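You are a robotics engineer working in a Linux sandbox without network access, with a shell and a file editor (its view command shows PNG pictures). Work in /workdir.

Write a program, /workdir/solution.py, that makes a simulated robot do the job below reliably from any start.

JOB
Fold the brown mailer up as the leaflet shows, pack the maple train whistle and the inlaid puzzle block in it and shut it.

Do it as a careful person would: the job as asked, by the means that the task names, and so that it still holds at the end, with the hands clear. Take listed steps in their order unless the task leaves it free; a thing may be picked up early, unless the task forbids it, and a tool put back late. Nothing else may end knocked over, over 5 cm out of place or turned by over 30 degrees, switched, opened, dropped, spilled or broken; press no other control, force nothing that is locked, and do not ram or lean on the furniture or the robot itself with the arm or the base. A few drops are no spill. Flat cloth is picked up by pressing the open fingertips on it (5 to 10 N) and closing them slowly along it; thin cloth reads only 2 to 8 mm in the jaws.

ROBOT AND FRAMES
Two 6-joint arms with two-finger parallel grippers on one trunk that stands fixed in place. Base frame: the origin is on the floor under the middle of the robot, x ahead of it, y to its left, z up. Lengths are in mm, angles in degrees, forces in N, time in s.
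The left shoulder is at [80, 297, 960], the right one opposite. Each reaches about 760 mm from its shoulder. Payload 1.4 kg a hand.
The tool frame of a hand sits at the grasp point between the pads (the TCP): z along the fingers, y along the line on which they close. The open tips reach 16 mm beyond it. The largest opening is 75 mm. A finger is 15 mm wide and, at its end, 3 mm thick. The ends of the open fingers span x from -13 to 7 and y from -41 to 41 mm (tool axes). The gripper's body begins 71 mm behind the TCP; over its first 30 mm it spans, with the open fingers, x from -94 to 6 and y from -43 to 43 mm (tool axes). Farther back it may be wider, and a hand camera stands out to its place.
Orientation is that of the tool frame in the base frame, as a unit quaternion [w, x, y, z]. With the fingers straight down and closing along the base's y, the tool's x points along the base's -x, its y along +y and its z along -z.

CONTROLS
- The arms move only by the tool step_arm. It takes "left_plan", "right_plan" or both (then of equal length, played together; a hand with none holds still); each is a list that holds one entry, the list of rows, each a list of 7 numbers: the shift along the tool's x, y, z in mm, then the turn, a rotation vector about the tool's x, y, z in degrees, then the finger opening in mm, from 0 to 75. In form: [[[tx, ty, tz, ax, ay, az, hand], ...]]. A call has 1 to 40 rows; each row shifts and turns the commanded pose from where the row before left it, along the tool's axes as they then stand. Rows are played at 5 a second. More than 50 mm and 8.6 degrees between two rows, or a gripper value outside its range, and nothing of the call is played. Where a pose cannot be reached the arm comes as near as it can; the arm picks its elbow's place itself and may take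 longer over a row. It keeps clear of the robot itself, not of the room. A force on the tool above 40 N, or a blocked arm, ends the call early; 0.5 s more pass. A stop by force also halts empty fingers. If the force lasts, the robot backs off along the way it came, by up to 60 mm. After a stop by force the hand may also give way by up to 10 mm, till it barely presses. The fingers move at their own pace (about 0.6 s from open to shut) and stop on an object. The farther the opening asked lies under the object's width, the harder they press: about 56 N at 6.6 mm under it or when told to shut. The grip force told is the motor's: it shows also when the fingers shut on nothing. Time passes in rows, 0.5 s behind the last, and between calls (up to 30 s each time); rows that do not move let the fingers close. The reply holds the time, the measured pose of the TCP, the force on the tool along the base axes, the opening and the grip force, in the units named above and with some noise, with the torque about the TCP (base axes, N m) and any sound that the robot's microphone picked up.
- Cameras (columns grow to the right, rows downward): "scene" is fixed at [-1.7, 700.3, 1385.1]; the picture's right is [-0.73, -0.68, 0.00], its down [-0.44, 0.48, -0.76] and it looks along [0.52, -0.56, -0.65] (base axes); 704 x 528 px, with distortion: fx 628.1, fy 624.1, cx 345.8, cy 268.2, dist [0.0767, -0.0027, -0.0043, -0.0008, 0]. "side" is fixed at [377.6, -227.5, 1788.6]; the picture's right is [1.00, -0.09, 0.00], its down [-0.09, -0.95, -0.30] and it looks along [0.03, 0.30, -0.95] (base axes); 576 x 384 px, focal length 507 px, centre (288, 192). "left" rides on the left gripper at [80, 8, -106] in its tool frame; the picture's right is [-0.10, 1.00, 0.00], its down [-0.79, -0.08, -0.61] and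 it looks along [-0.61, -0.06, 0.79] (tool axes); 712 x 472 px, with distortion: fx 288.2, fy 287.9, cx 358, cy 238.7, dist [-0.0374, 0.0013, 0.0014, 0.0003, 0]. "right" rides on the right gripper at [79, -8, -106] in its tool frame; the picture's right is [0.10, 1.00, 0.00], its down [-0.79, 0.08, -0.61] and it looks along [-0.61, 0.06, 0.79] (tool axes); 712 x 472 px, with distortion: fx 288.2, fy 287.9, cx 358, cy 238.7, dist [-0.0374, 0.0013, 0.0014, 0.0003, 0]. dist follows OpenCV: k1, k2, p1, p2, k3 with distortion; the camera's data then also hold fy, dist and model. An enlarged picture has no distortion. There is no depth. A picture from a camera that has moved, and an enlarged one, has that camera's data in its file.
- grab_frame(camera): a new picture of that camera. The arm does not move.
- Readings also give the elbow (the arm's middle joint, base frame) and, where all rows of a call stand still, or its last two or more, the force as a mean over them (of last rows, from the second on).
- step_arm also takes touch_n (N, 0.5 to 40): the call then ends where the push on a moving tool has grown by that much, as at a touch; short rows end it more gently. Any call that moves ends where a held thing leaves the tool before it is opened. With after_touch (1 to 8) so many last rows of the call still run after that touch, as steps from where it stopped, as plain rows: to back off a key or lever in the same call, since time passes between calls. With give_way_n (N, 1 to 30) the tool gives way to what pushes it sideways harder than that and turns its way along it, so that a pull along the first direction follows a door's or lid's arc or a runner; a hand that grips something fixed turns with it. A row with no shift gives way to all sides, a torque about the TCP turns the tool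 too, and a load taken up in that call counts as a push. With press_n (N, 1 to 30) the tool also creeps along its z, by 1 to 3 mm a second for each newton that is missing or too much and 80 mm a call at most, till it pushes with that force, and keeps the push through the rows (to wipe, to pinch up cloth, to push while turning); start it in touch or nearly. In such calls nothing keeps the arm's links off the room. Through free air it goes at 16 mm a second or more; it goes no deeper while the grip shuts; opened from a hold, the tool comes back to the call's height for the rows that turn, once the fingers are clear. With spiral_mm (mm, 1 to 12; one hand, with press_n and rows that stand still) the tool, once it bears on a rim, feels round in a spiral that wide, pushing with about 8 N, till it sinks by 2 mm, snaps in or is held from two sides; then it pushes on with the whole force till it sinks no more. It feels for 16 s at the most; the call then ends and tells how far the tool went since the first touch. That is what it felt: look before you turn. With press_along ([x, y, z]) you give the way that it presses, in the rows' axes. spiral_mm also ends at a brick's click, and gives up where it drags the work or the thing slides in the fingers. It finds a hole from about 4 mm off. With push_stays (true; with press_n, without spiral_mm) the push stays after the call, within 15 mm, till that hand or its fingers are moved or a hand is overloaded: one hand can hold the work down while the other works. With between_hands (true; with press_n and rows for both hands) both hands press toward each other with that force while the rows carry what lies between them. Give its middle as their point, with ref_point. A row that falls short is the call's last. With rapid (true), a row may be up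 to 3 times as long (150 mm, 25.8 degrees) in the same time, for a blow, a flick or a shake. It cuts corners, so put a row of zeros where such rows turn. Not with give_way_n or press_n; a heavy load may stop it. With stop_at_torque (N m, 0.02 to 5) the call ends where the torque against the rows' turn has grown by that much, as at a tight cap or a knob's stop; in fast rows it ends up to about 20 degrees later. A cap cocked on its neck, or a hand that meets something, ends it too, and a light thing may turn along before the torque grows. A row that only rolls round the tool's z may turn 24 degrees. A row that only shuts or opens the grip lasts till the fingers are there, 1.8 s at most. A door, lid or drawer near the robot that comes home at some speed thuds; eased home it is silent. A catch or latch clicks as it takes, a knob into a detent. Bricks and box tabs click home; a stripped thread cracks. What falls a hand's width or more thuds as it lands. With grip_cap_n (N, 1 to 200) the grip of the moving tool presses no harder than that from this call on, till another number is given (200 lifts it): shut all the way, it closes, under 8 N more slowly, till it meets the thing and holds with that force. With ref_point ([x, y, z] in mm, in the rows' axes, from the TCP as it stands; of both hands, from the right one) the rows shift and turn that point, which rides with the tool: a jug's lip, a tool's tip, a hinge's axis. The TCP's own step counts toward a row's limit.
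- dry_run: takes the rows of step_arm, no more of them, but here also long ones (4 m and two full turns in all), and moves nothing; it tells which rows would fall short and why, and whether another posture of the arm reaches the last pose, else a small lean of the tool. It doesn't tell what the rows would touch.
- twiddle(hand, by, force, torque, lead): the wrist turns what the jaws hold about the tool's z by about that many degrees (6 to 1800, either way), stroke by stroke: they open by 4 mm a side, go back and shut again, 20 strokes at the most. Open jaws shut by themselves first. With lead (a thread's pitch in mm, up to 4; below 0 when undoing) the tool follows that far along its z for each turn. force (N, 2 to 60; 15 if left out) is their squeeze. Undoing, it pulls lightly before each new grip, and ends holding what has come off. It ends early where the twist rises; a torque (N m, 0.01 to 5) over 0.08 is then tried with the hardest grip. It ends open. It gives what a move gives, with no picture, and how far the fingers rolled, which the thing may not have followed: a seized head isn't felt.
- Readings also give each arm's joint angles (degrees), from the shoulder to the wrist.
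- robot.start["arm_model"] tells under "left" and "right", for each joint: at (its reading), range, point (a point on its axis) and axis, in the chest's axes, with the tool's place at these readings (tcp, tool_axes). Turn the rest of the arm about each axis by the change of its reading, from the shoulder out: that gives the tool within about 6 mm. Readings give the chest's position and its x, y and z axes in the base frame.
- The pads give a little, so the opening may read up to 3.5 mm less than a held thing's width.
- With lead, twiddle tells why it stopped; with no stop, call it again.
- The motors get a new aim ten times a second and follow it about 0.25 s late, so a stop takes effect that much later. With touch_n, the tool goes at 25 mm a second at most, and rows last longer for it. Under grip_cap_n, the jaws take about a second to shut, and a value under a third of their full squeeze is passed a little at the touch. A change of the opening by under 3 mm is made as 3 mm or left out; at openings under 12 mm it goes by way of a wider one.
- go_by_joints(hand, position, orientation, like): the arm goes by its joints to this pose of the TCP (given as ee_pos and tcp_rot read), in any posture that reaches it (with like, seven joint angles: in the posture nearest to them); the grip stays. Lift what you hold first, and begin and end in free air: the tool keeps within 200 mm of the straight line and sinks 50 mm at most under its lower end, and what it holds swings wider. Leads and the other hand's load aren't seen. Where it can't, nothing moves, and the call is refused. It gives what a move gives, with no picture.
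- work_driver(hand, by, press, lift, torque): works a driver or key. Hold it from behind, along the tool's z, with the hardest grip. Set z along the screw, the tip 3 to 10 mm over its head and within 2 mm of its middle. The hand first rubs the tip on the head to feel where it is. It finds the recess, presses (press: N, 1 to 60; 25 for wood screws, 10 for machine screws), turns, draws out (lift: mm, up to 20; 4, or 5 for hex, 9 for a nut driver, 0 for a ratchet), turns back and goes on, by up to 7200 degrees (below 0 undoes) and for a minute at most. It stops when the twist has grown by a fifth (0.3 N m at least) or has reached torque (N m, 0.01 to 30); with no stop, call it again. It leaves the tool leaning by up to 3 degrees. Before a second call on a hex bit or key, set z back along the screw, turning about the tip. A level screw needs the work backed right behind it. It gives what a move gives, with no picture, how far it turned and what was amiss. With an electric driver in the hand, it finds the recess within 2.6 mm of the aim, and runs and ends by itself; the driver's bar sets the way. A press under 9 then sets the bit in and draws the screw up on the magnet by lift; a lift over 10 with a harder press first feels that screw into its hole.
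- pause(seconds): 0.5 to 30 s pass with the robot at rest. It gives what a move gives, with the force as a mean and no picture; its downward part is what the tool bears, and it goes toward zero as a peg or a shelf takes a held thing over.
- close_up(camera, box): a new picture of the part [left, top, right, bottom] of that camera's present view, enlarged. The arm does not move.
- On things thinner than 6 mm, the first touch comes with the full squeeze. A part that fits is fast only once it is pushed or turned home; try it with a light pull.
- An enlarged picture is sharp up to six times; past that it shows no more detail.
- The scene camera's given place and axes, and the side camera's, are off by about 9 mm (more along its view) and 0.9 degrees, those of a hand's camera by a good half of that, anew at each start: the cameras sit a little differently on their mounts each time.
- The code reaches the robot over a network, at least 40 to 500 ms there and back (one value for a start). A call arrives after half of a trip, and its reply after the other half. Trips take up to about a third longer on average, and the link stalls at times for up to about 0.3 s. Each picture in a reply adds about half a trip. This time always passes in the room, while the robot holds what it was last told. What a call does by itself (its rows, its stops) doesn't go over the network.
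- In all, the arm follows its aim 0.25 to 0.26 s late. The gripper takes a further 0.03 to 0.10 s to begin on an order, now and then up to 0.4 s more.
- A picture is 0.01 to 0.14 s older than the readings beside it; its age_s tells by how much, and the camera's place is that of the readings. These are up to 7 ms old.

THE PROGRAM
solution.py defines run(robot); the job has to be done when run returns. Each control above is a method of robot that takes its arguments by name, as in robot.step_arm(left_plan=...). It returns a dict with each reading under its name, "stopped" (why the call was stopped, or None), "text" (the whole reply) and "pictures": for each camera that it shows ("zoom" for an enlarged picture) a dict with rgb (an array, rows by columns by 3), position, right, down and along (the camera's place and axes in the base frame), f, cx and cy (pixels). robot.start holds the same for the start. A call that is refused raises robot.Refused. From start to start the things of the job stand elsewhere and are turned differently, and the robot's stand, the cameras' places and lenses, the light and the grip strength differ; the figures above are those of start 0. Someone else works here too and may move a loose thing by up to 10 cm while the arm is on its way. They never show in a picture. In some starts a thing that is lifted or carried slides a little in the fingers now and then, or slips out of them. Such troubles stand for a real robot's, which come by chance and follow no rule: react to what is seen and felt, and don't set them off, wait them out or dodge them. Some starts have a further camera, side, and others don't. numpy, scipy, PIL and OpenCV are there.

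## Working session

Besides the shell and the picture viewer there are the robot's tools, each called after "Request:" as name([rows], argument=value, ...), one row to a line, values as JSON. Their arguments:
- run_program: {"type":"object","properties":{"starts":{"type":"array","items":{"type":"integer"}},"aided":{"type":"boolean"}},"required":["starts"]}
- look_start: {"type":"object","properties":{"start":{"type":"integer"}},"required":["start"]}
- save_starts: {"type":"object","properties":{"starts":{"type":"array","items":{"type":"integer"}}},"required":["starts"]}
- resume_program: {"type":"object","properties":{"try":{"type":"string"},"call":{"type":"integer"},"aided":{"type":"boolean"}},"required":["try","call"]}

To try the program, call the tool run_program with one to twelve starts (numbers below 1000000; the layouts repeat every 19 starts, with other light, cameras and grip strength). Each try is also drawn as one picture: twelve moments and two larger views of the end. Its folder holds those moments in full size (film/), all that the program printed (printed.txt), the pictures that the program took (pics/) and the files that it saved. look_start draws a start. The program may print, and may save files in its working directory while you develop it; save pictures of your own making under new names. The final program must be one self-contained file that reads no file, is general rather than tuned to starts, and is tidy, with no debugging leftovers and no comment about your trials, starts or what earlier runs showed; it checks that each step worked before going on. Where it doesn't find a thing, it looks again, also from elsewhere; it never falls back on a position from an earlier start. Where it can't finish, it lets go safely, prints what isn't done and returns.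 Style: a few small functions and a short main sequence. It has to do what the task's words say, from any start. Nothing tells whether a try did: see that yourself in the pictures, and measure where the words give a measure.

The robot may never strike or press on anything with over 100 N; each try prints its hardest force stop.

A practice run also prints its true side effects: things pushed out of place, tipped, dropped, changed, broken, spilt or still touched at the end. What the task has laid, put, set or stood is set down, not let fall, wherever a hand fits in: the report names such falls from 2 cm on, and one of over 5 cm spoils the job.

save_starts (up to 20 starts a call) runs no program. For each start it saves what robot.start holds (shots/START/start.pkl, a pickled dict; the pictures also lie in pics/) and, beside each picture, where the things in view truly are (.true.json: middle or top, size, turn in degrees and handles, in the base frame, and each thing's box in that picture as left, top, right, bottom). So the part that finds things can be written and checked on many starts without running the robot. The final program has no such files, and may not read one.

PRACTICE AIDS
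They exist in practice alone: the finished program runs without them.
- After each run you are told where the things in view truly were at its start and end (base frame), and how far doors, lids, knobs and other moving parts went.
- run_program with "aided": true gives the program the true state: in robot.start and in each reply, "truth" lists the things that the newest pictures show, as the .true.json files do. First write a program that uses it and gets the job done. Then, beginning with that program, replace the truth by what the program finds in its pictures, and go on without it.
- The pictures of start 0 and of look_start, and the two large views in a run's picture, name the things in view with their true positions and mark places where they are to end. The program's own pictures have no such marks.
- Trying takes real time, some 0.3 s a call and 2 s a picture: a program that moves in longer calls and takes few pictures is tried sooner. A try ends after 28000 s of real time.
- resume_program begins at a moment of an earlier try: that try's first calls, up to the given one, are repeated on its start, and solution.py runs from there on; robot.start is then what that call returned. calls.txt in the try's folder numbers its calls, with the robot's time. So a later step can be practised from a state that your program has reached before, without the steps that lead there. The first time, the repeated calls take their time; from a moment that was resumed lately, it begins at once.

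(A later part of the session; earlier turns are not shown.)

```bash
cd /workdir; cat src/e_rig.py src/f_moves.py src/m_main.py; cat dev/harness.py dev/plan.py dev/build.py
```

```text
# ---------------------------------------------------------------- moving the arms

@dataclass
class Way:
    """A waypoint: the tool's true pose, the opening, and a force for the fingertips to exert there."""
    tool: np.ndarray
    opening: float
    push: tuple = (0, 0, 0)
    at: tuple = tuple(FINGERTIP)       # where the force acts, in the tool frame

    def shifted(self, shift):
        return replace(self, tool=pose(shift) @ self.tool, push=(0, 0, 0))

    def within(self, frame):
        """This waypoint, given in a frame, in the base frame."""
        return Way(frame @ self.tool, self.opening, frame[:3, :3] @ vec(*self.push))

    def toward(self, other, share):
        twist = to_twist(inverse(self.tool) @ other.tool)
        tool = self.tool @ from_twist(share * twist)
        tip = (1 - share) * apply(self.tool, FINGERTIP) + share * apply(other.tool, FINGERTIP)
        tool[:3, 3] += tip - apply(tool, FINGERTIP)
        return Way(tool, (1 - share) * self.opening + share * other.opening,
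                   (1 - share) * vec(*self.push) + share * vec(*other.push), other.at)


def steps_between(start, end, pace, turn_pace):
    twist = to_twist(inverse(start) @ end)
    return int(np.ceil(max(np.linalg.norm(twist[:3]) / pace, np.linalg.norm(twist[3:]) / turn_pace, 1e-3)))


class Arm:
    """One arm: its last readings, the waypoint it is bound for and the command that takes it there."""

    def __init__(self, side, belief, reply):
        self.side, self.name, self.belief = side, HAND[side], belief
        self.read(reply)
        self.opening = min(self.width, 75.0)
        self.trim = np.zeros(6)
        self.load = np.zeros((0, 4))             # balls that fill what it carries
        self.restart()

    def read(self, reply):
        w, x, y, z = reply[f"{self.name}_tcp_rot"]
        self.reading = pose(reply[f"{self.name}_ee_pos"], Rotation.from_quat([x, y, z, w]).as_matrix())
        self.joints = solve_joints(self.side, self.reading)
        self.width, self.squeeze = reply[f"{self.name}_gripper_width"], reply[f"{self.name}_finger_force"]
        self.force = vec(*reply.get(f"{self.name}_mean force", reply[f"{self.name}_contact_force"]))

    def restart(self, command=None):
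        """Go on from where a motion has ended early; after a stop, the robot takes the readings for its command."""
        self.command, self.goal, self.push = self.joints if command is None else command, self.joints, (0, 0, 0)
        self.heading, self.unsure = np.zeros(6), True

    def tool_at(self, joints):
        return true_pose(self.side, joints, self.belief[self.name])

    def joints_for(self, tool):
        return readings_for(self.side, tool, self.belief[self.name])

    @property
    def tool(self):
        return self.tool_at(self.joints)

    @property
    def holds(self):
        return self.opening == 0 and self.width > 0.8

    @property
    def way(self):
        return Way(self.tool_at(self.goal), self.opening, self.push)

    def command_for(self, way):
        """Joint command for the next waypoint, ahead of it by the friction's lag and the springs' give."""
        joints = np.clip(self.joints_for(way.tool), JOINT_LOW, JOINT_HIGH)
        self.heading = np.clip(self.heading + (joints - self.goal) / 0.25, -1, 1)
        self.goal, self.push, self.opening = joints, way.push, way.opening * (way.opening > 12)
        give = np.degrees(joint_torques(self.side, joints, vec(*way.push), way.at) / 1000 / STIFFNESS)
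        return np.clip(joints + give + FRICTION_LAG * self.heading + self.trim, JOINT_LOW, JOINT_HIGH)


class Rig:
    """The robot: both arms, the cameras and what has been learnt from them."""

    def __init__(self, robot):
        self.robot, self.belief = robot, Belief()
        self.arms = {side: Arm(side, self.belief, robot.start) for side in HAND}
        self.left, self.right = self.arms[LEFT], self.arms[RIGHT]
        self.heard, self.items = "", make_items()
        self.near_end, self.far_end = 200.0, 600.0       # between these x the table is known to be free
        self.tray = pose((400, -250, TABLE))

    def call(self, control, **arguments):
        try:
            reply = getattr(self.robot, control)(**arguments)
        except self.robot.Refused as refusal:
            return {"stopped": "refused", "text": str(refusal)}
        if "left_ee_pos" in reply:
            self.heard += reply["text"]
            for arm in self.arms.values():
                arm.read(reply)
        return reply

    def picture(self, camera):
        data = self.call("grab_frame", camera=camera)["pictures"][camera]
        return Picture(camera, data, {arm.name: arm for arm in self.arms.values()}.get(camera))

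    def look(self, camera):
        return self.belief.refine([self.picture(camera)])

    def study(self, pictures):
        pass

    def glance(self, arm):
        pass

    def spot(self, arm, item):
        pass

    def other(self, arm):
        return self.arms[-arm.side]

    def move(self, paths, pace=35, rest=1, again=2, **options):
        """Play the waypoints of one or both arms together, at so many mm a row; go on after a stop that has passed."""
        rows, legs, commands = {arm: [] for arm in paths}, [], {arm: [arm.command] for arm in paths}
        for leg in range(max(map(len, paths.values()))):
            spans = {arm: (arm.way, path[min(leg, len(path) - 1)]) for arm, path in paths.items()}
            count = max(steps_between(start.tool, end.tool, pace, min(7, pace / 2)) for start, end in spans.values())
            for step in range(1, count + 1):
                self.add_rows(rows, commands, {arm: start.toward(end, step / count) for arm, (start, end) in spans.items()})
            legs += [leg] * (max(map(len, rows.values())) - len(legs))
        for arm in rows:
            rows[arm] += [[0.0] * 6 + [float(arm.opening)]] * rest
        for first in range(0, len(legs) + rest, 40):
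            reply = self.call("step_arm", **{f"{arm.name}_plan": [rows[arm][first:first + 40]] for arm in rows}, **options)
            if reply["stopped"] or "out of reach" in reply["text"]:
                found = re.search(r"row (\d+)", reply["text"])
                row = min(first + (int(found[1]) - 1 if found else 0), len(legs) - 1)
                for arm in rows:
                    arm.restart(None if reply["stopped"] else np.mean(commands[arm][row:row + 2], 0))
                if not (reply["stopped"] and again) or max(np.linalg.norm(arm.force) for arm in rows) > 20:
                    return False
                left = {arm: path[min(legs[row], len(path) - 1):] for arm, path in paths.items()}
                return self.move(left, min(pace, 15), rest, again - 1, **options)
        return True

    @staticmethod
    def add_rows(rows, commands, ways):
        spans = {arm: (arm.command, arm.command_for(way)) for arm, way in ways.items()}
        count = max(steps_between(linkage(arm.side, start)[2], linkage(arm.side, end)[2], 45, 8)
                    for arm, (start, end) in spans.items())
        for arm, (start, end) in spans.items():
            commands[arm] += list(np.linspace(start, end, count + 1)[1:])
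            tools = linkage(arm.side, np.array(commands[arm][-count - 1:]))[2]
            rows[arm] += [[*to_twist(inverse(before) @ after).tolist(), float(arm.opening)]
                          for before, after in zip(tools, tools[1:])]
            arm.command = end

    def settle(self, *arms, within=1.2, most=3):
        """Correct the commands, by so many degrees at most, until the fingertips read where they are bound."""
        for _ in range(4):
            off = [arm for arm in arms
                   if np.linalg.norm(apply(arm.tool, FINGERTIP) - apply(arm.way.tool, FINGERTIP)) > within]
            if not off:
                return
            for arm in off:
                arm.trim = np.clip(arm.trim + 0.8 * (arm.goal - arm.joints), -most, most)
            self.move({arm: [arm.way] for arm in off})
# ---------------------------------------------------------------- getting about without knocking anything

PARKED = vec(-45, -15, 110, 70, 90, 0)
TRAY_HALF = vec(80, 100, 22)
LINK, LINK_MARGIN = 42, 10           # the forearm's radius, and what the robot itself keeps free round it
# Balls (x, y, z, radius) that fill a finger, measured from its pad, and the gripper's body.
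FINGER_BALLS = np.array([
    (6, 1, 14, 2), (-2, 1, 14, 2), (5, 2, 3, 3), (-12, 2, 3, 3), (4, 3, -10, 4), (-23, 3, -10, 4), (2, 6, -24, 6),
    (-35, 6, -24, 6), (-16, 6, -24, 6), (-1, 10, -40, 9), (-25, 10, -40, 9), (-50, 10, -40, 9), (-4, 14, -59, 12),
    (-30, 14, -59, 12), (-56, 14, -59, 12), (-82, 14, -60, 12)], float)
BODY_BALLS = np.array(
    [(x, y, -81, 13) for x in (-83, -57, -31, -5) for y in (-32, 0, 32)] + [(-44, 0, z, 33) for z in (-110, -145, -180)]
    + [(x, 0, -123, 12) for x in (5, 30, 55)] + [(87, 0, -118, 22)], float)


def touch(point, rotation, opening=0, finger=0, push=(0, 0, 0)):
    """The waypoint that has a fingertip (finger 1 or -1 along the tool's y) or the spot between them at a point."""
    tip = FINGERTIP + np.multiply.outer(finger * (opening / 2 + 1), Y)
    return Way(pose(np.asarray(point, float) - dot(rotation, tip[..., None, :]), rotation), opening, tuple(push))


def arm_balls(arm, joints, opening):
    """Centres and radii of balls that fill the fingers, the gripper's body and the forearm."""
    finger = FINGER_BALLS + (0, opening / 2, 0, 0)
    gripper = np.vstack([finger, finger * (1, -1, 1, 1), BODY_BALLS, arm.load])
    points, axes, _ = linkage(arm.side, joints)
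    _, _, elbow, bend, wrist, _ = np.moveaxis(points, -2, 0)
    motor = wrist + 56 * arm.side * axes[..., 4, :]
    links = np.stack([*np.linspace(elbow, bend, 6), (bend + wrist) / 2, motor, motor + (bend - wrist) * 0.45], -2)
    return np.concatenate([apply(arm.tool_at(joints), gripper[:, :3]), links], -2), np.r_[gripper[:, 3], [LINK] * 9]


def ease(arm, way):
    """How far inside their limits the joints are at a waypoint (degrees), or the gripper off the platform (mm)."""
    body = apply(way.tool, [(8, 0, 16), (100, 0, -120), (-44, 0, -190)] +
                 [(x, y, -80) for x in (-94, 6) for y in (-64, 64)])
    room = np.maximum(body[..., 0] - PLATFORM_FRONT, body[..., 2] - PLATFORM_TOP).min(-1)
    return np.minimum(joint_margin(arm.joints_for(way.tool)), room)


def easiest(arm, choices, enough=12):
    """Of some lists of waypoints, the first that the arm can take with ease, or else the easiest."""
    return max(choices, key=lambda ways: min(enough, *(ease(arm, way) for way in ways)))


class Room:
    """What one arm has to keep clear of: the mailer, the table and the tray, the leaflet, the other arm."""

    def __init__(self, rig, arm, place=None, angles=(), touching=()):
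        other = rig.other(arm)
        self.arm, self.far_end, self.tray, self.touching = arm, rig.far_end, inverse(rig.tray), touching
        self.other, radii = arm_balls(other, other.goal, max(other.opening, other.width))
        self.other_radii = radii + LINK_MARGIN * (radii == LINK)
        poses = panel_poses(rig.belief.place if place is None else place, {**rig.belief.angles, **dict(angles)})
        self.panels = {name: inverse(panel) for name, panel in poses.items() if name not in touching}

    def gaps(self, joints, opening):
        """For each of the arm's balls, how far it is from the nearest thing."""
        centres, radii = arm_balls(self.arm, joints, opening)
        x, height = centres[..., 0], centres[..., 2] - TABLE
        gaps = {"table": height, "leaflet": self.far_end + 0.3 * height - x,
                "platform": np.maximum(x - PLATFORM_FRONT, centres[..., 2] - PLATFORM_TOP),
                "tray": np.linalg.norm(np.maximum(abs(apply(self.tray, centres)) - TRAY_HALF, 0), axis=-1),
                "arm": (cdist(centres.reshape(-1, 3), self.other) - self.other_radii).min(1).reshape(x.shape)
                - LINK_MARGIN * (radii == LINK)}
        for name, back in self.panels.items():
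            local = apply(back, centres)
            gaps[name] = np.hypot(np.maximum(outside_by(name, local), 0), local[..., 2] - BOARD / 2) - BOARD / 2
        for name in {"table", "tray"} & set(self.touching):
            gaps[name] = gaps[name] + 99 * (radii < 5)
        self.last = {name: (gap - radii - np.minimum(radii, 12) * 0.6).min(-1) for name, gap in gaps.items()}
        return np.min(list(gaps.values()), 0) - radii, radii

    def gap(self, joints, opening):
        """The least room, with the space between the fingers taken as filled."""
        return np.minimum(self.gaps(joints, opening)[0], self.gaps(joints, 0)[0]).min(-1)

    def spare(self, way):
        """Room to spare at a waypoint beyond what is wise to keep, which is least at the fingertips."""
        gaps, radii = self.gaps(np.clip(self.arm.joints_for(way.tool), JOINT_LOW, JOINT_HIGH), way.opening)
        return np.minimum((gaps - 0.6 * np.minimum(radii, 12)).min(-1), ease(self.arm, way) - 5)


@dataclass
class Stage:
    """A moment of a motion: a stack of waypoints that would do, given in the mailer's frame."""
    options: Way
    angles: dict                  # the creases that have changed by then
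    touching: tuple = ()
    costs: np.ndarray = 0
    families: np.ndarray = 0      # from stage to stage, a plan keeps to one family
    place: np.ndarray = None


@dataclass
class Plan:
    arm: Arm
    ways: list
    picks: list
    spares: list
    cost: float


def plan(rig, arm, stages, limit=np.inf):
    """Pick a waypoint from each stage, so that the hand has room to spare all along and turns little.

    The plan ends early at a stage that would take its cost over the limit."""
    spares, origins, totals, before = [], [], 0, None
    for stage in stages:
        place = rig.belief.place if stage.place is None else stage.place
        spare = Room(rig, arm, place, stage.angles, stage.touching).spare(stage.options.within(place))
        rotations = stage.options.tool[:, :3, :3].reshape(-1, 9)
        arrivals = np.zeros((len(spare), 1))
        if before:
            arrivals = totals + 6 * (3 - rotations @ before[0].T) + 1e6 * np.not_equal.outer(stage.families, before[1])
        sums = arrivals.min(1) + np.exp(np.minimum(-spare / 3, 10)) + stage.costs
        if sums.min() > limit and before:
            break
        totals, before = sums, (rotations, stage.families)
        spares.append(spare)
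        origins.append(arrivals.argmin(1))
    picks = [totals.argmin()]
    for origin in origins[:0:-1]:
        picks.insert(0, origin[picks[0]])
    ways = [replace(stage.options, tool=stage.options.tool[pick]) for stage, pick in zip(stages, picks)]
    return Plan(arm, ways, picks, [spare[pick] for spare, pick in zip(spares, picks)], totals.min())


def route(rig, arm, way, wanted=22):
    """Joint angles that lead to a waypoint by the shortest of some detours that keeps clear of everything."""
    room, opening = Room(rig, arm), max(arm.opening, way.opening)
< truncated lines 300-422 >
...----------------------------------- pinching panels

def grasps_at(x, y, fingers, flip):
    """Poses in the flat blank's frame with the board between the pads."""
    x, y, z = np.broadcast_arrays(x, y, np.full(len(flip), BOARD / 2))
    return pose(np.column_stack([x, y, z]), axes_from(fingers, flip[:, None] * np.cross(Z, fingers)))


def grip_stages(rig, name, grasps, goals, costs=0, also=(), back=40):
    """Stages that pinch a panel in one of some ways and take it through some sets of crease angles."""
    angles, families, touching = rig.belief.angles, np.arange(len(grasps)), (name, *also)
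    around = panel_pose(name, angles) @ grasps
    return [Stage(Way(around @ pose(-back * Z), 32), {}, touching, 0, families),
            Stage(Way(around, 32), {}, touching, costs, families),
            *(Stage(Way(panel_pose(name, {**angles, **goal}) @ grasps, 0), goal, touching, 0, families) for goal in goals)]


def pinch(rig, found):
    """Bring the open fingers round a panel's edge and shut them on it; gives the plan's further waypoints."""
    arm, (ready, around, held, *rest) = found.arm, approach(rig, found)
    log("pinch", arm.name, np.round(found.spares), round(found.cost, 1))
    rig.move({arm: [around]}, pace=8, rest=2)
    rig.move({arm: [around.toward(held, share) for share in (0.25, 0.5, 0.75, 1)]}, pace=8, rest=3, grip_cap_n=200)
    rig.st("shut", arm)
    rig.belief.expect()
    if not arm.holds:
        rig.move({arm: [around, ready]}, pace=15)
        raise Astray
    return [held, *rest]


def let_go(rig, arm, way=None, back=45):
    """Open the fingers, on the way to a waypoint, and draw them back."""
    way = replace(way or arm.way, opening=32, push=(0, 0, 0))
    rig.move({arm: [replace(arm.way, opening=20, push=(0, 0, 0)), way]}, pace=15)
    rig.move({arm: easiest(arm, [[way.shifted(up * Z - (back - up) * way.tool[:3, 2])] for up in (0, 20, 40)])}, pace=15)
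    rig.st("away", arm)


def clamp_plan(rig, arm, places=(), limit=np.inf):
    """Pinch the lid itself, reaching across its unfolded wing; at each of some places the hand has to get off it again."""
    slant, flip, along = grid(range(0, 56, 5), (1, -1), (170, 185, 200))
    grasps = grasps_at(along, arm.side * 80, -between(arm.side * Y, X, slant), flip)
    ready, around, held = grip_stages(rig, "lid", grasps, [{}], ((slant - 30) / 40) ** 2, (f"{arm.name} wing",), 85)
    found = plan(rig, arm, [ready, around, held, *(replace(stage, place=place) for place in places for stage in (held, ready))], limit)
    return replace(found, ways=found.ways[:2] + found.ways[2:3] * ((len(found.ways) - 1) // 2))
# ---------------------------------------------------------------- the job

def steps(rig):
    raise_walls(rig)
    rig.mark("walls")
    move_to(rig, 385, 195, 0)
    fold_ears(rig)
    rig.mark("ears")
    fold_sides(rig)
    rig.mark("open")
    for item in rig.items:
        insist(rig, f"the {item.name} is not in the mailer", lambda: is_packed(rig, item), pack, item)
    rig.mark("packed")
    move_to(rig, 383, 65, 0)
    rig.mark("placed")
    shut_lid(rig)
"""dev harness round the core: logging, truth, marks for resume"""
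import traceback,sys,os,re,pickle,copy,builtins,glob,time
sys.path.insert(0,'/workdir/dev')
import core
from core import *
import model, geo
np.set_printoptions(precision=1,suppress=True,linewidth=190)
def log(*a):
    with open('log.txt','a') as f: builtins.print(*a,file=f)
core.log=log
def say(*a): log(*a); builtins.print(*a)
TRUE={'front wall':'front','back wall':'back','lid':'lid','tuck flap':'tuck'}
SHORT={'front':'F','back':'B','lid':'lid','tuck':'tuck'}
for s,k in (('left','L'),('right','R')):
    for a,b_,c in (('outer wall','outer','O'),('wall top','rim','T'),('inner wall','inner','I'),('front ear','front ear','f'),('back ear','back ear','b'),('lid wing','wing','W')):
        TRUE[f'{s} {a}']=f'{s} {b_}'; SHORT[f'{s} {b_}']=k+c
def tied(a):
    a={k:a.get(k,0.) for k in FOLDED_BY}
    for s in HAND.values(): a[s+' inner']=(a[s+' inner']+a.pop(s+' rim'))/2
    return a
class Dev(Rig):
    watch=0; touching=(); tray=pose((486,-243,TABLE),turn(Z,-85))
    def __init__(s,robot):
        super().__init__(robot); s.n=0; s.truth={}; s.marks={}; s.note(robot.start); s.t=0; s.keep=[]
    def note(s,r):
        for t in r.get('truth',[]) or []: s.truth[t['name'].replace('brown mailer ','')]=t
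    def call(s,control,**k):
        s.n+=1
        if s.robot is None:
            grips=any(fr.name in('pinch','flatten','pack') for fr in traceback.extract_stack()) and not any(fr.name=='travel' for fr in traceback.extract_stack())
            for a in s.arms.values():
                a.joints=a.goal; a.reading=linkage(a.side,a.goal)[2]
                if a.opening or f'{a.name}_plan' in k and (a.width>2 or grips): a.width=a.opening or 2*grips
            if sys._getframe(3).f_code.co_name=='fold_side':
                a=sys._getframe(3).f_locals['arm']; a.width=a.opening or 8
            fr=sys._getframe()
            while fr and fr.f_code.co_name not in('pick_up','lay_down'): fr=fr.f_back
            if fr and fr.f_locals['arm'].opening==0: fr.f_locals['arm'].width=fr.f_locals['item'].size[1]-1
            return {'stopped':None,'text':''}
        r=super().call(control,**k)
        if r.get('stopped')=='refused': log('REFUSED',s.n,r['text']); s.n-=1; return r
        s.note(r); s.t=r.get('time',s.t)
        if control not in('grab_frame','close_up'):
            for l in r['text'].split('\n'):
                if l.strip() and not re.match(r'(time|stops so far|left_|right_|chest|(left|right) joints allow)',l): log('   >>',s.n,l[:260])
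        return r
    def look(s,camera):
        if s.robot is not None: return super().look(camera)
    def picture(s,camera):
        if s.robot is None: return
        p=super().picture(camera)
        os.makedirs('obs',exist_ok=True)
        data={k:v for k,v in p.data.items() if k!='rgb'}
        pickle.dump(dict(n=s.n,camera=camera,why=sys._getframe(1).f_code.co_name,data=data,reading={a.side:a.reading for a in s.arms.values()},width={a.side:a.width for a in s.arms.values()},belief=copy.deepcopy(s.belief),truth=copy.deepcopy(s.truth)),open(f'obs/{s.n:03d}.pkl','wb'))
        return p
    def move(s,paths,*a,**k):
        worst=(99,); cur={arm:arm.way for arm in s.arms.values()}; low=(99,)
        for leg in range(max(map(len,paths.values()))):
            nxt={arm:(paths[arm][min(leg,len(paths[arm])-1)] if arm in paths else cur[arm]) for arm in cur}
            for arm in paths:
                q=arm.joints_for(nxt[arm].tool); low=min(low,(round(joint_margin(q)),leg,arm.name,q.round().tolist()))
            if np.linalg.norm(nxt[s.left].tool[:3,3]-nxt[s.right].tool[:3,3])<330 and (leg%2==0 or leg==max(map(len,paths.values()))-1):
                worst=min(worst,(round(model.arm_gap(nxt[s.left].tool,nxt[s.left].opening,nxt[s.right].tool,nxt[s.right].opening)),leg))
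            cur=nxt
        for arm in paths:
            g=min(model.body_gap(arm.name,w.tool) for w in paths[arm][::2]+paths[arm][-1:])
            if g<5: log('!! platform',s.n+1,arm.name,round(g))
        for arm in paths:
            if s.watch:
                g=s.gaps(arm,paths[arm][-1],s.watch); g={k:v for k,v in g.items() if k not in s.touching}
                if g: log('!! near',s.n+1,arm.name,g)
        if worst[0]<8: log('!! hands gap',s.n+1,worst)
        if low[0]<0: log('!! reach',s.n+1,low)
        return super().move(paths,*a,**k)
    def settle(s,*arms,**k):
        super().settle(*arms,**k)
        if s.robot is not None:
            for a in arms:
                with open('trim.txt','a') as f: builtins.print(a.side,*a.goal.round(2),*(a.command-a.joints).round(2),*a.heading.round(2),file=f)
    def true_angles(s): return {TRUE[k]:t['now'] for k,t in s.truth.items() if k in TRUE}
    def true_place(s):
        m=s.truth['brown mailer']; return vec(*m['centre'][:2],wrapped(m['yaw']+90,180))
    def state(s):
        if 'brown mailer' not in s.truth: return ''
        a=s.true_angles(); m=s.truth['brown mailer']
        box=[k for k in FOLDED_BY if k not in('lid','tuck') and 'wing' not in k]
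        if all(abs(a.get(k,0)-90)<5 for k in box): a={k:v for k,v in a.items() if k not in box}
        for side in HAND.values():
            mine=[k for k in box if k.startswith(side)]
            if all(abs(a.get(k,0)-90)<5 for k in mine): a={k:v for k,v in a.items() if k not in mine}
        return ' '.join(f'{SHORT[k]}={a[k]:.0f}' for k in FOLDED_BY if abs(a.get(k,0))>2.5)+f" | {s.true_place()} z{m['centre'][2]:.0f} t{m.get('tilt')}"
    def tip(s,arm,finger=0): return apply(inverse(s.belief.place)@arm.tool,FINGERTIP+finger*(arm.width/2+1)*Y)
    def st(s,tag,*arms,finger=0):
        log(f'[{s.n}] {tag}',*[f'{a.name[0]}{s.tip(a,finger)} F{(s.belief.place[:3,:3].T@a.force).round().astype(int)} w{a.width:.0f}/{getattr(a,"squeeze",0):.0f}' for a in arms],s.state())
    def mark(s,name):
        s.marks[name]=pickle.dumps({k:v for k,v in s.__dict__.items() if k not in('robot','marks')})
        pickle.dump(s.marks,open('marks.pkl','wb')); log('MARK',name,s.n,f't={s.t:.0f}',s.state(),time.strftime('%H:%M'))
    def sync(s,doubt=0.05):
        "take the angles and the place's change from the truth"
        for k,v in tied(s.true_angles()).items(): s.belief.reset(k,v,doubt)
        s.belief.mean[s.belief.slots['place']]=s.true_place()+s.gauge
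    def sync_items(s):
        for it,n in zip(s.items,('maple train whistle','inlaid puzzle block')):
            t=s.truth.get(n)
            if t: it.pose=pose(vec(*t['centre'])+(*s.gauge[:2],0),turn(Z,t['yaw']))
    def study(s,pictures):
        if s.robot is None:
            for k in HINGES: s.belief.reset(k,s.belief[k],.05)
            return
        s.picture('scene'); s.sync(); s.sync_items(); log(f'[{s.n}] t={s.t:.0f} seen',s.state(),*[apply(inverse(s.belief.place),it.pose[:3,3]) for it in s.items if is_packed(s,it)])
    def glance(s,arm):
        if s.robot is None: return
        s.picture(arm.name); before=s.belief['place'].copy(); s.sync()
        if (abs(before-s.belief['place'])>(15,15,6)).any(): log('!! MOVED',before,s.belief['place']); raise Astray
    def spot(s,arm,item):
        if s.robot is None: return
        s.picture(arm.name); before=item.pose; s.sync_items(); d=to_twist(inverse(before)@item.pose)
        if np.linalg.norm(d[:2])>15 or abs(d[5])>10: log('!! ITEM MOVED',d); raise Astray
    def set_gauge(s): s.gauge=s.belief['place']-s.true_place(); log('gauge',s.gauge)
    def gaps(s,arm,way=None,lim=8):
        M=arm.tool if way is None else way.tool
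        return model.box_gaps(M,arm.width if way is None else way.opening,{SHORT[k]:v for k,v in s.belief.angles.items()},s.belief.place,arm.name,lim)
def resume(robot,run,name):
    marks=pickle.load(open(glob.glob(f'/workdir/runs/{run}*')[0]+'/marks.pkl','rb'))
    s=Dev.__new__(Dev); s.__dict__.update(pickle.loads(marks[name])); s.robot=robot; s.marks={name:marks[name]}; s.far_end=getattr(s,'far_end',710); s.near_end=getattr(s,'near_end',200)
    for a in s.arms.values() if robot else ():
        before=a.reading; a.read(robot.start) if 'left_ee_pos' in robot.start else None
        if abs(before-a.reading).max()>1: say('RESUME MISMATCH',a.name,before[:3,3],a.reading[:3,3])
    return s
def begin(robot):
    rig=Dev(robot); rig.belief.reset('place',rig.true_place(),(1,1,.3))
    xs=apply(rig.belief.place,SAMPLE_POINT)[:,0]; rig.near_end,rig.far_end=xs.min(),xs.max()+5
    for arm in rig.arms.values(): park(rig,arm)
    for arm in (rig.left,rig.right):
        calibrate(rig,arm); park(rig,arm); log(arm.name,rig.belief[arm.name],rig.belief.doubt(arm.name))
    rig.set_gauge()
    rig.picture('scene')
    for t,h in (((430,-200,TABLE),10),((430,-200,TABLE),40)):
        travel(rig,rig.right,viewpoint(vec(*t),380,aim(h,85 if h==10 else 70))); rig.picture('right')
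    park(rig,rig.right)
    rig.sync_items(); a,b=(it.pose for it in rig.items); rig.tray=on_table((*(a+b)[:2,3]/2,to_twist(a)[5]-3))
    return rig
"""offline feasibility helpers"""
import sys; sys.path.insert(0,'/workdir/dev')
from harness import *
LAY=[(315,253,-24),(330,99,-13),(371,273,8),(468,237,37),(332,276,16),(389,175,-37),(397,57,-13),(264,111,3),(329,240,22),(409,166,8),(467,205,32),(356,51,-6),(367,205,-21),(299,222,-5),(303,160,7),(418,30,4),(325,108,4),(472,242,-39),(276,164,26)]
def PL(x,y,h): return pose((x,y,TABLE),turn(Z,h))
FLAT={k:0. for k in HINGES}
E0=np.zeros(15)
def margin(side,tool): return joint_margin(readings_for(side,tool,E0))
_c={}
def cloud(g):
    g=round(g)
    if g not in _c:
        P=model.gripper_parts(g); _c[g]=(np.vstack([P['f+'][::3],P['f-'][::3]]),np.vstack([P[k][::2] for k in model.BODY]))
    return _c[g]
def dist(name,M,pts):
    L=apply(inverse(M),pts); d2=outside_by(name,L); dz=abs(L[:,2]-1.5)-1.5
    return np.where((d2<0)&(dz<0),np.maximum(d2,dz),np.hypot(np.maximum(d2,0),np.maximum(dz,0))).min()
def gaps(tool,g,ang,touching=()):
    "tool in box frame"
    f,b=(apply(tool,c) for c in cloud(g)); al=np.vstack([f,b]); out={'table':al[:,2].min()}
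    for k,M in panel_poses(np.eye(4),ang).items(): out[k]=dist(k,M,b if k in touching else al)
    return out
def worst(d): k=min(d,key=d.get); return round(d[k]),SHORT.get(k,k)
def platform(tool):
    body=apply(tool,[(8,0,16),(100,0,-120),(-44,0,-190)]+[(x,y,-80) for x in(-94,6) for y in(-64,64)])
    return np.maximum(body[:,0]-160,body[:,2]-872).min()
def grasp(sx,side,r,d,phi,flip):
    c,s=cos_sin(phi)
    return pose((sx*(59+r),side*(95+d),1.5),axes_from(-vec(sx*c,side*s,0),flip*vec(sx*s,-side*c,0)))
class FakeRobot:
    start=pickle.load(open('/workdir/shots/9/start.pkl','rb'))
def blank_rig(place=(400,180,0),**angles):
    rig=Dev(FakeRobot); rig.robot=None; rig.far_end=2000; rig.belief.reset('place',place,.1); rig.gauge=np.zeros(3)
    rig.tray=pose((486,-243,TABLE),turn(Z,-85))
    for a in rig.arms.values():
        a.joints=PARKED.copy(); a.restart(); a.unsure=False
    for k,v in angles.items(): rig.belief.reset({v:k for k,v in SHORT.items()}[k],v,.1)
    return rig
def why(rig,arm,stages,p):
    out=[]
    for st,w in zip(stages,p.ways):
        pl=rig.belief.place if st.place is None else st.place; r=Room(rig,arm,pl,st.angles,st.touching); w=w.within(pl); s=r.spare(w)
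        q=arm.joints_for(w.tool); m=np.minimum(q-JOINT_LOW,JOINT_HIGH-q); d={**r.last,f'j{m.argmin()+1}':m.min()-5,'plat':ease(arm,w)-4.99}; k=min(d,key=d.get)
        out.append(f'{s:.0f}{SHORT.get(k,k)[:4]}')
    return ' '.join(out)
"""concatenate src/*.py into dev/core.py (and, with 'final', solution.py)"""
import glob,sys
def build():
    text='\n\n'.join(open(f).read() for f in sorted(glob.glob('/workdir/src/[a-z]_*.py')))
    open('/workdir/dev/core.py','w').write(text); return text
if __name__=='__main__':
    t=build()
    if 'final' in sys.argv: open('/workdir/solution.py','w').write(t)
    print(t.count('\n'),'lines')
```

```bash
cd /workdir; sed -n 128,256p src/f_moves.py
```

```text
def route(rig, arm, way, wanted=22):
    """Joint angles that lead to a waypoint by the shortest of some detours that keeps clear of everything."""
    room, opening = Room(rig, arm), max(arm.opening, way.opening)
    low, high = JOINT_LOW + 4, JOINT_HIGH - 4

    def stations(joints):
        tool = arm.tool_at(joints)
        away = unit((tool[:3, 3] - apply(rig.belief.place, (60, 0, 0))) * (1, 1, 0))
        home = unit((shoulder(arm.side) - tool[:3, 3]) * (1, 1, 0))
        shifts = [up * Z + aside for up in (50, 110, 190, 280) for aside in (0, 70 * away, -60 * tool[:3, 2], -70 * X, 140 * home)]
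        return [joints, *np.clip(arm.joints_for(pose(shifts + [20 * Z + 70 * home]) @ tool), low, high)]

    nodes = stations(arm.goal) + stations(np.clip(arm.joints_for(way.tool), JOINT_LOW, JOINT_HIGH))
    first, last = 0, len(nodes) // 2
    ends = [(apply(arm.tool_at(nodes[end]), FINGERTIP), room.gap(nodes[end], opening)) for end in (first, last)]

    @cache
    def lack(a, b):
        joints = np.linspace(nodes[a], nodes[b], 3 + int(abs(nodes[a] - nodes[b]).max() / 2.5))[1:-1]
        tips = apply(arm.tool_at(joints), FINGERTIP)
        needed = np.min([gap - 2 + 0.15 * np.linalg.norm(tips - end, axis=1) for end, gap in ends], 0)
        return (np.minimum(needed, wanted) - room.gap(joints, opening)).max()

    def length(path):
        return sum(np.linalg.norm((nodes[a] - nodes[b]) * (3, 3, 2, 1.5, 1, 0.5)) for a, b in zip(path, path[1:]))

    paths = sorted(((first, a, b, last) for a in range(last) for b in range(last, len(nodes))), key=length)
    for allowed in (0, 6, 14, 30):
        for start, a, b, end in paths:
            if lack(start, a) <= allowed and lack(b, end) <= allowed and lack(a, b) <= allowed:
                return [nodes[a], nodes[b], nodes[end]]
    raise Unfinished(f"the {arm.name} hand finds no free way")


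def travel(rig, arm, way):
    """Take a hand through free air to a waypoint, easing in and out of each leg."""
    ways, before, arm.trim = [], arm.goal, DROOP
    for joints in route(rig, arm, way):
        if abs(joints - before).max() > 0.01:
            tools = arm.tool_at(np.linspace(before, joints, 6))
            count = 4 + sum(steps_between(start, end, 7, 1.1) for start, end in zip(tools, tools[1:])) // 4
            shares = (1 - np.cos(np.linspace(0, np.pi, count + 1)[1:])) / 2
            ways += [Way(tool, way.opening) for tool in arm.tool_at(before + np.outer(shares, joints - before))]
        before = joints
    rig.move({arm: ways or [way]}, pace=45, rest=2)


def park(rig, arm):
    if abs(arm.goal - PARKED).max() > 3:
        travel(rig, arm, Way(arm.tool_at(PARKED), arm.opening))
    if arm.unsure:                               # rows are relative; this makes the command known again
        tool = linkage(arm.side, PARKED)[2]
        rig.call("go_by_joints", hand=arm.name, position=tool[:3, 3].tolist(),
                 orientation=np.roll(Rotation.from_matrix(tool[:3, :3]).as_quat(), 1).tolist())
        arm.command, arm.unsure = PARKED, False
        log("resync", arm.name, arm.joints - PARKED)


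# ---------------------------------------------------------------- looking

HAND_CAMERA, GAZE = vec(80, 0, -106), unit(vec(-0.35, 0, 1))


def viewpoint(target, distance, rotation):
    return Way(pose(target - dot(rotation, (HAND_CAMERA + np.multiply.outer(distance, GAZE))[..., None, :]), rotation), 75)


def lookout(rig, arm, target, heading, pitch, distance):
    """The waypoint that shows a point of the mailer's frame most nearly from where it is asked."""
    swerve, nod, roll, farther = grid(range(-40, 41, 10), range(-10, 21, 10), range(-60, 61, 30), (-40, 0, 40))
    ways = viewpoint(target, distance + farther, aim(heading + swerve, pitch + nod, roll))
    costs = (swerve / 25) ** 2 + (nod / 15) ** 2 + (roll / 70) ** 2 + (farther / 50) ** 2
    return plan(rig, arm, [Stage(ways, {}, (), costs)]).ways[0].within(rig.belief.place)


def survey(rig):
    """Look at the mailer with each free hand, from its own side."""
    free, pictures = [arm for arm in rig.arms.values() if not arm.holds], []
    for arm in free:
        park(rig, arm)
    for arm in free:
        travel(rig, arm, lookout(rig, arm, vec(15, 15 * arm.side, 45), -45 * arm.side, 66, 350))
        pictures.append(rig.picture(arm.name))
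        park(rig, arm)
    rig.study(pictures)


def approach(rig, found):
    """Take a hand to the start of a plan and look from there; gives the plan's waypoints in the base frame."""
    arm = found.arm
    travel(rig, arm, found.ways[0].within(rig.belief.place))
    rig.glance(arm)
    ways = [way.within(rig.belief.place) for way in found.ways]
    rig.move({arm: ways[:1]})
    rig.settle(arm)
    return ways


def insist(rig, failure, done, step, *arguments, tries=4):
    """Repeat a step until the pictures show that it has worked."""
    for _ in range(tries):
        if done():
            return
        log(f"--- {step.__name__}", *[getattr(each, "name", each) for each in arguments])
        with suppress(Astray):
            step(rig, *arguments)
        survey(rig)
    if not done():
        raise Unfinished(failure)


def calibrate(rig, arm):
    """Learn an arm's errors from pictures of the flat blank, taken in varied postures."""
    target = apply(rig.belief.place, (20, 50 * arm.side, 0))
    bearing = np.degrees(np.arctan2(*(target - shoulder(arm.side))[1::-1]))
    for swerve, pitch, roll, distance in ((0, 85, 0, 300), (-40, 70, -75, 240), (50, 60, -50, 230),
                                          (0, 60, 0, 220), (-50, 60, 50, 230), (40, 70, 75, 240)):
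        ways = [viewpoint(target, distance + farther, aim(bearing + swerve * share, pitch, roll))
                for share in (1, 0.6, 0.3, 0) for farther in (0, 40, 80)]
        ways = [way for way in ways if ease(arm, way) > 3]
        if ways:
            travel(rig, arm, ways[0])
            rig.look(arm.name)


# ---------------------------------------------------------------- pinching panels

def grasps_at(x, y, fingers, flip):
```

```bash
cd /workdir; cat src/g_walls.py src/i_pack.py
```

```text
# ---------------------------------------------------------------- lifting flat panels, moving the blank, raising walls

OUTWARD = {"front": -1, "back": 1}
EAR_LENGTH = 55.3


def ear_of(wall, side):
    return f"{HAND[side]} {wall} ear"


def springs_back_to(angle):
    """Where a crease comes to rest after it has been folded this far."""
    return 0.57 * angle - 6.6


def pry_plan(rig, arm, name, along, width):
    """With one fingertip in a flat panel's crease and one at its edge, the hand leans over and takes the edge along."""
    panel = PANELS[name]
    crease = panel_pose(panel.parent, rig.belief.angles) @ pose(panel.hinge * (1, 1, 0) + along * X,
                                                                axes_from(Z, np.cross(panel.axis, Z)))
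    flat = [other for other in PANELS if panel_pose(other, rig.belief.angles)[2, 2] > 0.94]
    heading, pitch = grid((90, -90), range(45, 130, 5))

    def stage(lean, height, opening, push=0):
        rotation = turn(Y, lean) @ aim(heading, pitch)
        ways = touch((10, 0, height), rotation, opening, np.sign(rotation[:, 0, 1]), (0, 0, -push)).within(crease)
        return Stage(ways, {}, ("table", name, *flat), ((pitch - 90) / 40) ** 2, np.arange(len(pitch)))

    span = width + 10
    return plan(rig, arm, [stage(-3.5, 15, 75), stage(-3.5, 3, 75, 12), stage(-3.5, 3, span, 12), stage(-1.5, 3, span, 12),
                           stage(12, 3, width, 12), stage(52, 3, width - 3, 12), stage(52, 15, 75), stage(20, 60, 75)])


def pry(rig, found):
    arm, (_, down, closed, levelled, begun, leaning, loose, clear) = found.arm, approach(rig, found)
    log("pry", arm.name, np.round(found.spares), round(found.cost, 1))
    rig.move({arm: [replace(down, push=(0, 0, 0)), down]}, pace=6, rest=2)
    shutting = [closed] * 2 + [closed.toward(levelled, share) for share in np.linspace(0, 1, 10)]
    rig.move({arm: [replace(way, opening=0) for way in shutting]}, grip_cap_n=6)
    rig.st("caught", arm)
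    leans = [levelled.toward(begun, 0.4), levelled.toward(begun, 0.7), begun, leaning]
    rig.move({arm: [replace(way, opening=0) for way in leans]}, pace=12)
    rig.st("leant", arm)
    rig.move({arm: [replace(leaning, opening=75, push=(0, 0, -3)), loose, clear]}, grip_cap_n=200)


def ear_stages(rig, wall, side, folds, places=None):
    """Stages that pinch an ear's corner and then carry its wall through some angles, the ear bending as suits the arm."""
    ear, angles = ear_of(wall, side), rig.belief.angles
    slant, flip, bend = grid(range(30, 111, 10), (1, -1), range(-40, 81, 5))
    corner = np.column_stack([OUTWARD[wall] * (59 + np.interp(slant, (0, 45, 90), (48, 40, 27))),
                              side * (95 + np.interp(slant, (0, 45, 90), (20, 35, 47))), np.full(len(slant), BOARD / 2)])
    fingers = -between(OUTWARD[wall] * X, side * Y, slant)
    grasps, families = pose(corner, axes_from(fingers, flip[:, None] * np.cross(Z, fingers))), slant * flip
    now, first = panel_pose(ear, angles) @ grasps, panel_pose(ear, {wall: folds[0], ear: bend}) @ grasps
    around = pose(apply(now, -7 * Z) - apply(first, -7 * Z)) @ first
    lower_tip = apply(around, FINGERTIP)[:, 2] - 17 * abs(around[:, 2, 1])
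    around = pose(np.clip(7 - lower_tip, 0, 9)[:, None] * around[:, :3, 1] * np.sign(around[:, 2:3, 1])) @ around
    askew = 0.004 * ((bend - angles[ear]) ** 2 + (folds[0] - angles[wall]) ** 2)
    stages = [Stage(Way(pose(-35 * now[:, :3, 2]) @ around, 32), {}, (ear,), askew, families),
              Stage(Way(around, 32), {}, (ear,), askew, families)]
    for fold, place in zip(folds, places or [None] * len(folds)):
        least, most = np.interp(fold, (0, 90, 145), (-10, -25, -40)), np.interp(fold, (90, 120, 145), (80, 10, -10))
        stages.append(Stage(Way(panel_pose(ear, {wall: fold, ear: bend}) @ grasps, 0), {wall: fold}, (ear,),
                            1e3 * ((bend < least) | (bend > most)), families, place))
    return stages


def clear_place(rig, x, y, heading):
    """The place nearest to a wanted one where the mailer is on the table and off the leaflet and the tray."""
    points = mailer_points(on_table((0, 0, heading)), rig.belief.angles)
    x = max(x, rig.near_end - 20 - points[SAMPLE_PANEL == 0, 0].min())
    x = min(x, (rig.far_end + 0.3 * (points[:, 2] - TABLE) - points[:, 0]).min())
    while np.linalg.norm(np.maximum(abs(apply(inverse(rig.tray), points + (x, y, 0))) - TRAY_HALF, 0), axis=1).min() < 22:
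        y += 5
    return vec(x, y, heading)


def is_at(rig, place):
    return (abs(rig.belief["place"] - place) < (14, 18, 6)).all()


def is_lifted(rig, wall):
    return rig.belief[wall] + rig.belief[ear_of(wall, LEFT)] > 18


def lift_ear(rig, wall):
    ear = ear_of(wall, LEFT)
    pry(rig, min((pry_plan(rig, arm, ear, OUTWARD[wall] * 83, EAR_LENGTH) for arm in rig.arms.values()),
                 key=lambda each: each.cost))
    rig.belief.expect({ear: 24})


def drag(rig, target):
    """Slide the mailer toward a place: by its lid if that stands, else by a left ear, which has to be lifted first."""
    stops = [rig.belief["place"]] + [clear_place(rig, *stop) for stop in np.linspace(rig.belief["place"], target, 7)[1:]]
    places, choices = list(map(on_table, stops)), []
    if rig.belief["back"] > 60:
        choices = [(clamp_plan(rig, arm, places[1:], limit=20), None) for arm in rig.arms.values()]
    else:
        for wall in OUTWARD:
            with rig.belief.supposing({} if is_lifted(rig, wall) else {ear_of(wall, LEFT): 24}):
                stages = ear_stages(rig, wall, LEFT, [rig.belief[wall]] * len(places), places)
                choices.append((plan(rig, rig.left, stages, limit=30), wall))
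    found, wall = min(choices, key=lambda choice: choice[0].cost - 10 * len(choice[0].ways) + 18 * (choice[1] == "front"))
    if len(found.ways) < 4:
        raise Astray
    if wall and not is_lifted(rig, wall):
        return lift_ear(rig, wall)
    pinch(rig, found)
    rig.move({found.arm: list(map(Way.within, found.ways[2:], places))}, pace=12, rest=3)
    rig.belief.reset("place", stops[len(found.ways) - 3], (8, 8, 4))
    rig.st("dragged", found.arm)
    let_go(rig, found.arm, back=45 if wall else 85)
    rig.belief.expect({ear_of(wall, LEFT): 25} if wall else {})


def move_to(rig, x, y, heading):
    target = clear_place(rig, x, y, heading)
    insist(rig, "the mailer does not move to where it can be worked on", lambda: is_at(rig, target), drag, target)


def fold_by_ear(rig, wall):
    """Fold a wall by its left ear as far as the arm gets, and hold it there for the crease to set."""
    now, choices = rig.belief[wall], []
    for head_start in (0, 15, 30) if now > 12 else (0,):
        folds = np.r_[now + head_start:146:14, 153]
        found = plan(rig, rig.left, ear_stages(rig, wall, LEFT, folds), limit=25 if now < 12 and wall == "back" else 32)
        choices.append((found, folds[:max(len(found.ways) - 2, 0)]))
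    found, folds = min(choices, key=lambda choice: choice[0].cost - choice[1].max(initial=0))
    if len(folds) < 2:
        raise Astray
    arm, ways, rest = found.arm, pinch(rig, found), springs_back_to(folds[-1])
    rig.move({arm: [replace(way, push=(0, 0, -3)) for way in ways[1:]]}, pace=12)
    rig.st(f"fold {folds[-1]:.0f}", arm)
    rig.call("pause", seconds=25)
    rig.move({arm: [replace(way, push=(0, 0, -1.5)) for way, fold in zip(ways, folds) if fold > rest + 22][::-1] or ways[-1:]},
             pace=12)
    let_go(rig, arm, ways[abs(folds - rest - 8).argmin()])
    rig.belief.expect({wall: rest + 5, **{ear_of(wall, side): 10 for side in HAND}})


def folding_place(rig, wall):
    """Where the left hand can follow a wall's ear all the way round; the leaflet may leave little room for the lid."""
    if wall == "front":
        return clear_place(rig, 422, 175, -19)
    x = clear_place(rig, np.clip(rig.far_end - 295, 320, 365), 230, 14)[0]
    return clear_place(rig, x, np.clip(rig.belief["place"][1], 200, 260), np.interp(x, (305, 340, 390), (5, 18, 27)))


def raise_wall(rig, wall):
    """The next step toward having a wall stand: get the mailer in place, lift the wall's left ear, or fold."""
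    place = folding_place(rig, wall)
    if not is_at(rig, place):
        drag(rig, place)
    elif not is_lifted(rig, wall):
        lift_ear(rig, wall)
    else:
        fold_by_ear(rig, wall)


def raise_walls(rig):
    insist(rig, "the back wall does not stand", lambda: rig.belief["back"] > 82, raise_wall, "back", tries=14)
    rig.mark("back")
    insist(rig, "the front wall does not stand", lambda: rig.belief["front"] > 66, raise_wall, "front", tries=10)
# ---------------------------------------------------------------- packing

@dataclass
class Item:
    name: str
    size: np.ndarray
    spot: float            # where it goes, along the mailer's x
    pose: np.ndarray = None


def make_items():
    return [Item("whistle", vec(110, 32, 17), 31), Item("puzzle block", vec(75, 48, 17), -17)]


def pack_plan(rig, arm, item):
    """Take an item across its width and lay it along a wall of the mailer, leaning away from that wall."""
    lying, width = inverse(rig.belief.place) @ item.pose, item.size[1]

    def stage(centre, heading, leans, favoured, up, opening, touching):
        pitch, flip, lean, tip = grid(range(60, 121, 10), (0, 180), leans, (-10, -5, 0, 5, 10))
        grasps = touch((0, 0, 4.5 - item.size[2] / 2), aim(0, pitch)).tool @ pose(3 * X)
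        rise = up + width / 2 * abs(cos_sin(lean)[1]) + (opening < width + 10) * item.size[0] / 2 * abs(cos_sin(tip)[1])
        tools = pose(centre + np.outer(rise, Z), turn(Z, heading) @ turn(X, lean) @ turn(Y, tip) @ turn(Z, flip)) @ grasps
        costs = ((lean - favoured) / 6) ** 2 + ((pitch - 90) / 30) ** 2 + (tip / 7) ** 2 + 1e3 * (opening > width + 10) * abs(tip)
        return Stage(Way(tools, opening), {}, touching, costs, pitch)

    heading, away = to_twist(lying)[5], -np.sign(item.spot)
    taking = [stage(lying[:3, 3], heading, range(-15, 16, 3), 0, up, width + 22, ("tray", "table")) for up in (55, 0)]
    laying = [stage(vec(item.spot, arm.side * (60 - item.size[0] / 2), BOARD + item.size[2] / 2), 90, away * np.arange(2, 26, 2),
                    away * 11, up, width + 5, ("table", "floor")) for up in (80, 0)]
    return plan(rig, arm, taking + laying)


def pick_up(rig, arm, item, above, around):
    """Grip an item as it is seen to lie from just above it, and lift it."""
    grasp = inverse(item.pose) @ around.tool
    travel(rig, arm, above)
    rig.settle(arm)
    rig.spot(arm, item)
    around = replace(around, tool=item.pose @ grasp)
    rig.move({arm: [around.shifted(35 * Z)]}, pace=10)
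    rig.settle(arm)
    rig.move({arm: [around]}, pace=8, rest=2)
    rig.move({arm: [replace(around, opening=0)]}, rest=5, grip_cap_n=200)
    rig.st("grip", arm)
    if abs(arm.width - item.size[1] + 1) > 4:
        rig.move({arm: [around, above]}, pace=10)
        raise Astray
    rig.move({arm: [replace(around.shifted(30 * Z), opening=0)]}, pace=10)
    arm.load = np.array([(*apply(inverse(grasp), (x * item.size[0], 0, 0)), 20) for x in (-0.4, -0.2, 0.2, 0.4)])


def lay_down(rig, arm, item, above, laid):
    travel(rig, arm, replace(above, opening=0))
    arm.load = arm.load[:0]
    if not arm.holds:
        raise Astray
    rig.settle(arm)
    rig.glance(arm)
    rig.move({arm: [replace(laid.shifted(up * Z), opening=0) for up in (55, 10, 0)]}, pace=8, rest=3)
    rig.st("laid", arm)
    rig.move({arm: [laid]}, rest=4)
    rig.move({arm: [laid.shifted(-25 * laid.tool[:3, 2]), above]}, pace=8)
    item.pose = rig.belief.place @ pose((item.spot, 0, BOARD + item.size[2] / 2), turn(Z, 90))
    rig.picture(arm.name)


def pack(rig, item):
    found = min((pack_plan(rig, arm, item) for arm in rig.arms.values()), key=lambda each: each.cost)
    log("pack", found.arm.name, np.round(found.spares), found.cost)
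    ways = [way.within(rig.belief.place) for way in found.ways]
    pick_up(rig, found.arm, item, *ways[:2])
    lay_down(rig, found.arm, item, *ways[2:])


def is_packed(rig, item):
    return (abs(apply(inverse(rig.belief.place), item.pose[:3, 3])) < (50, 80, 45)).all()
```

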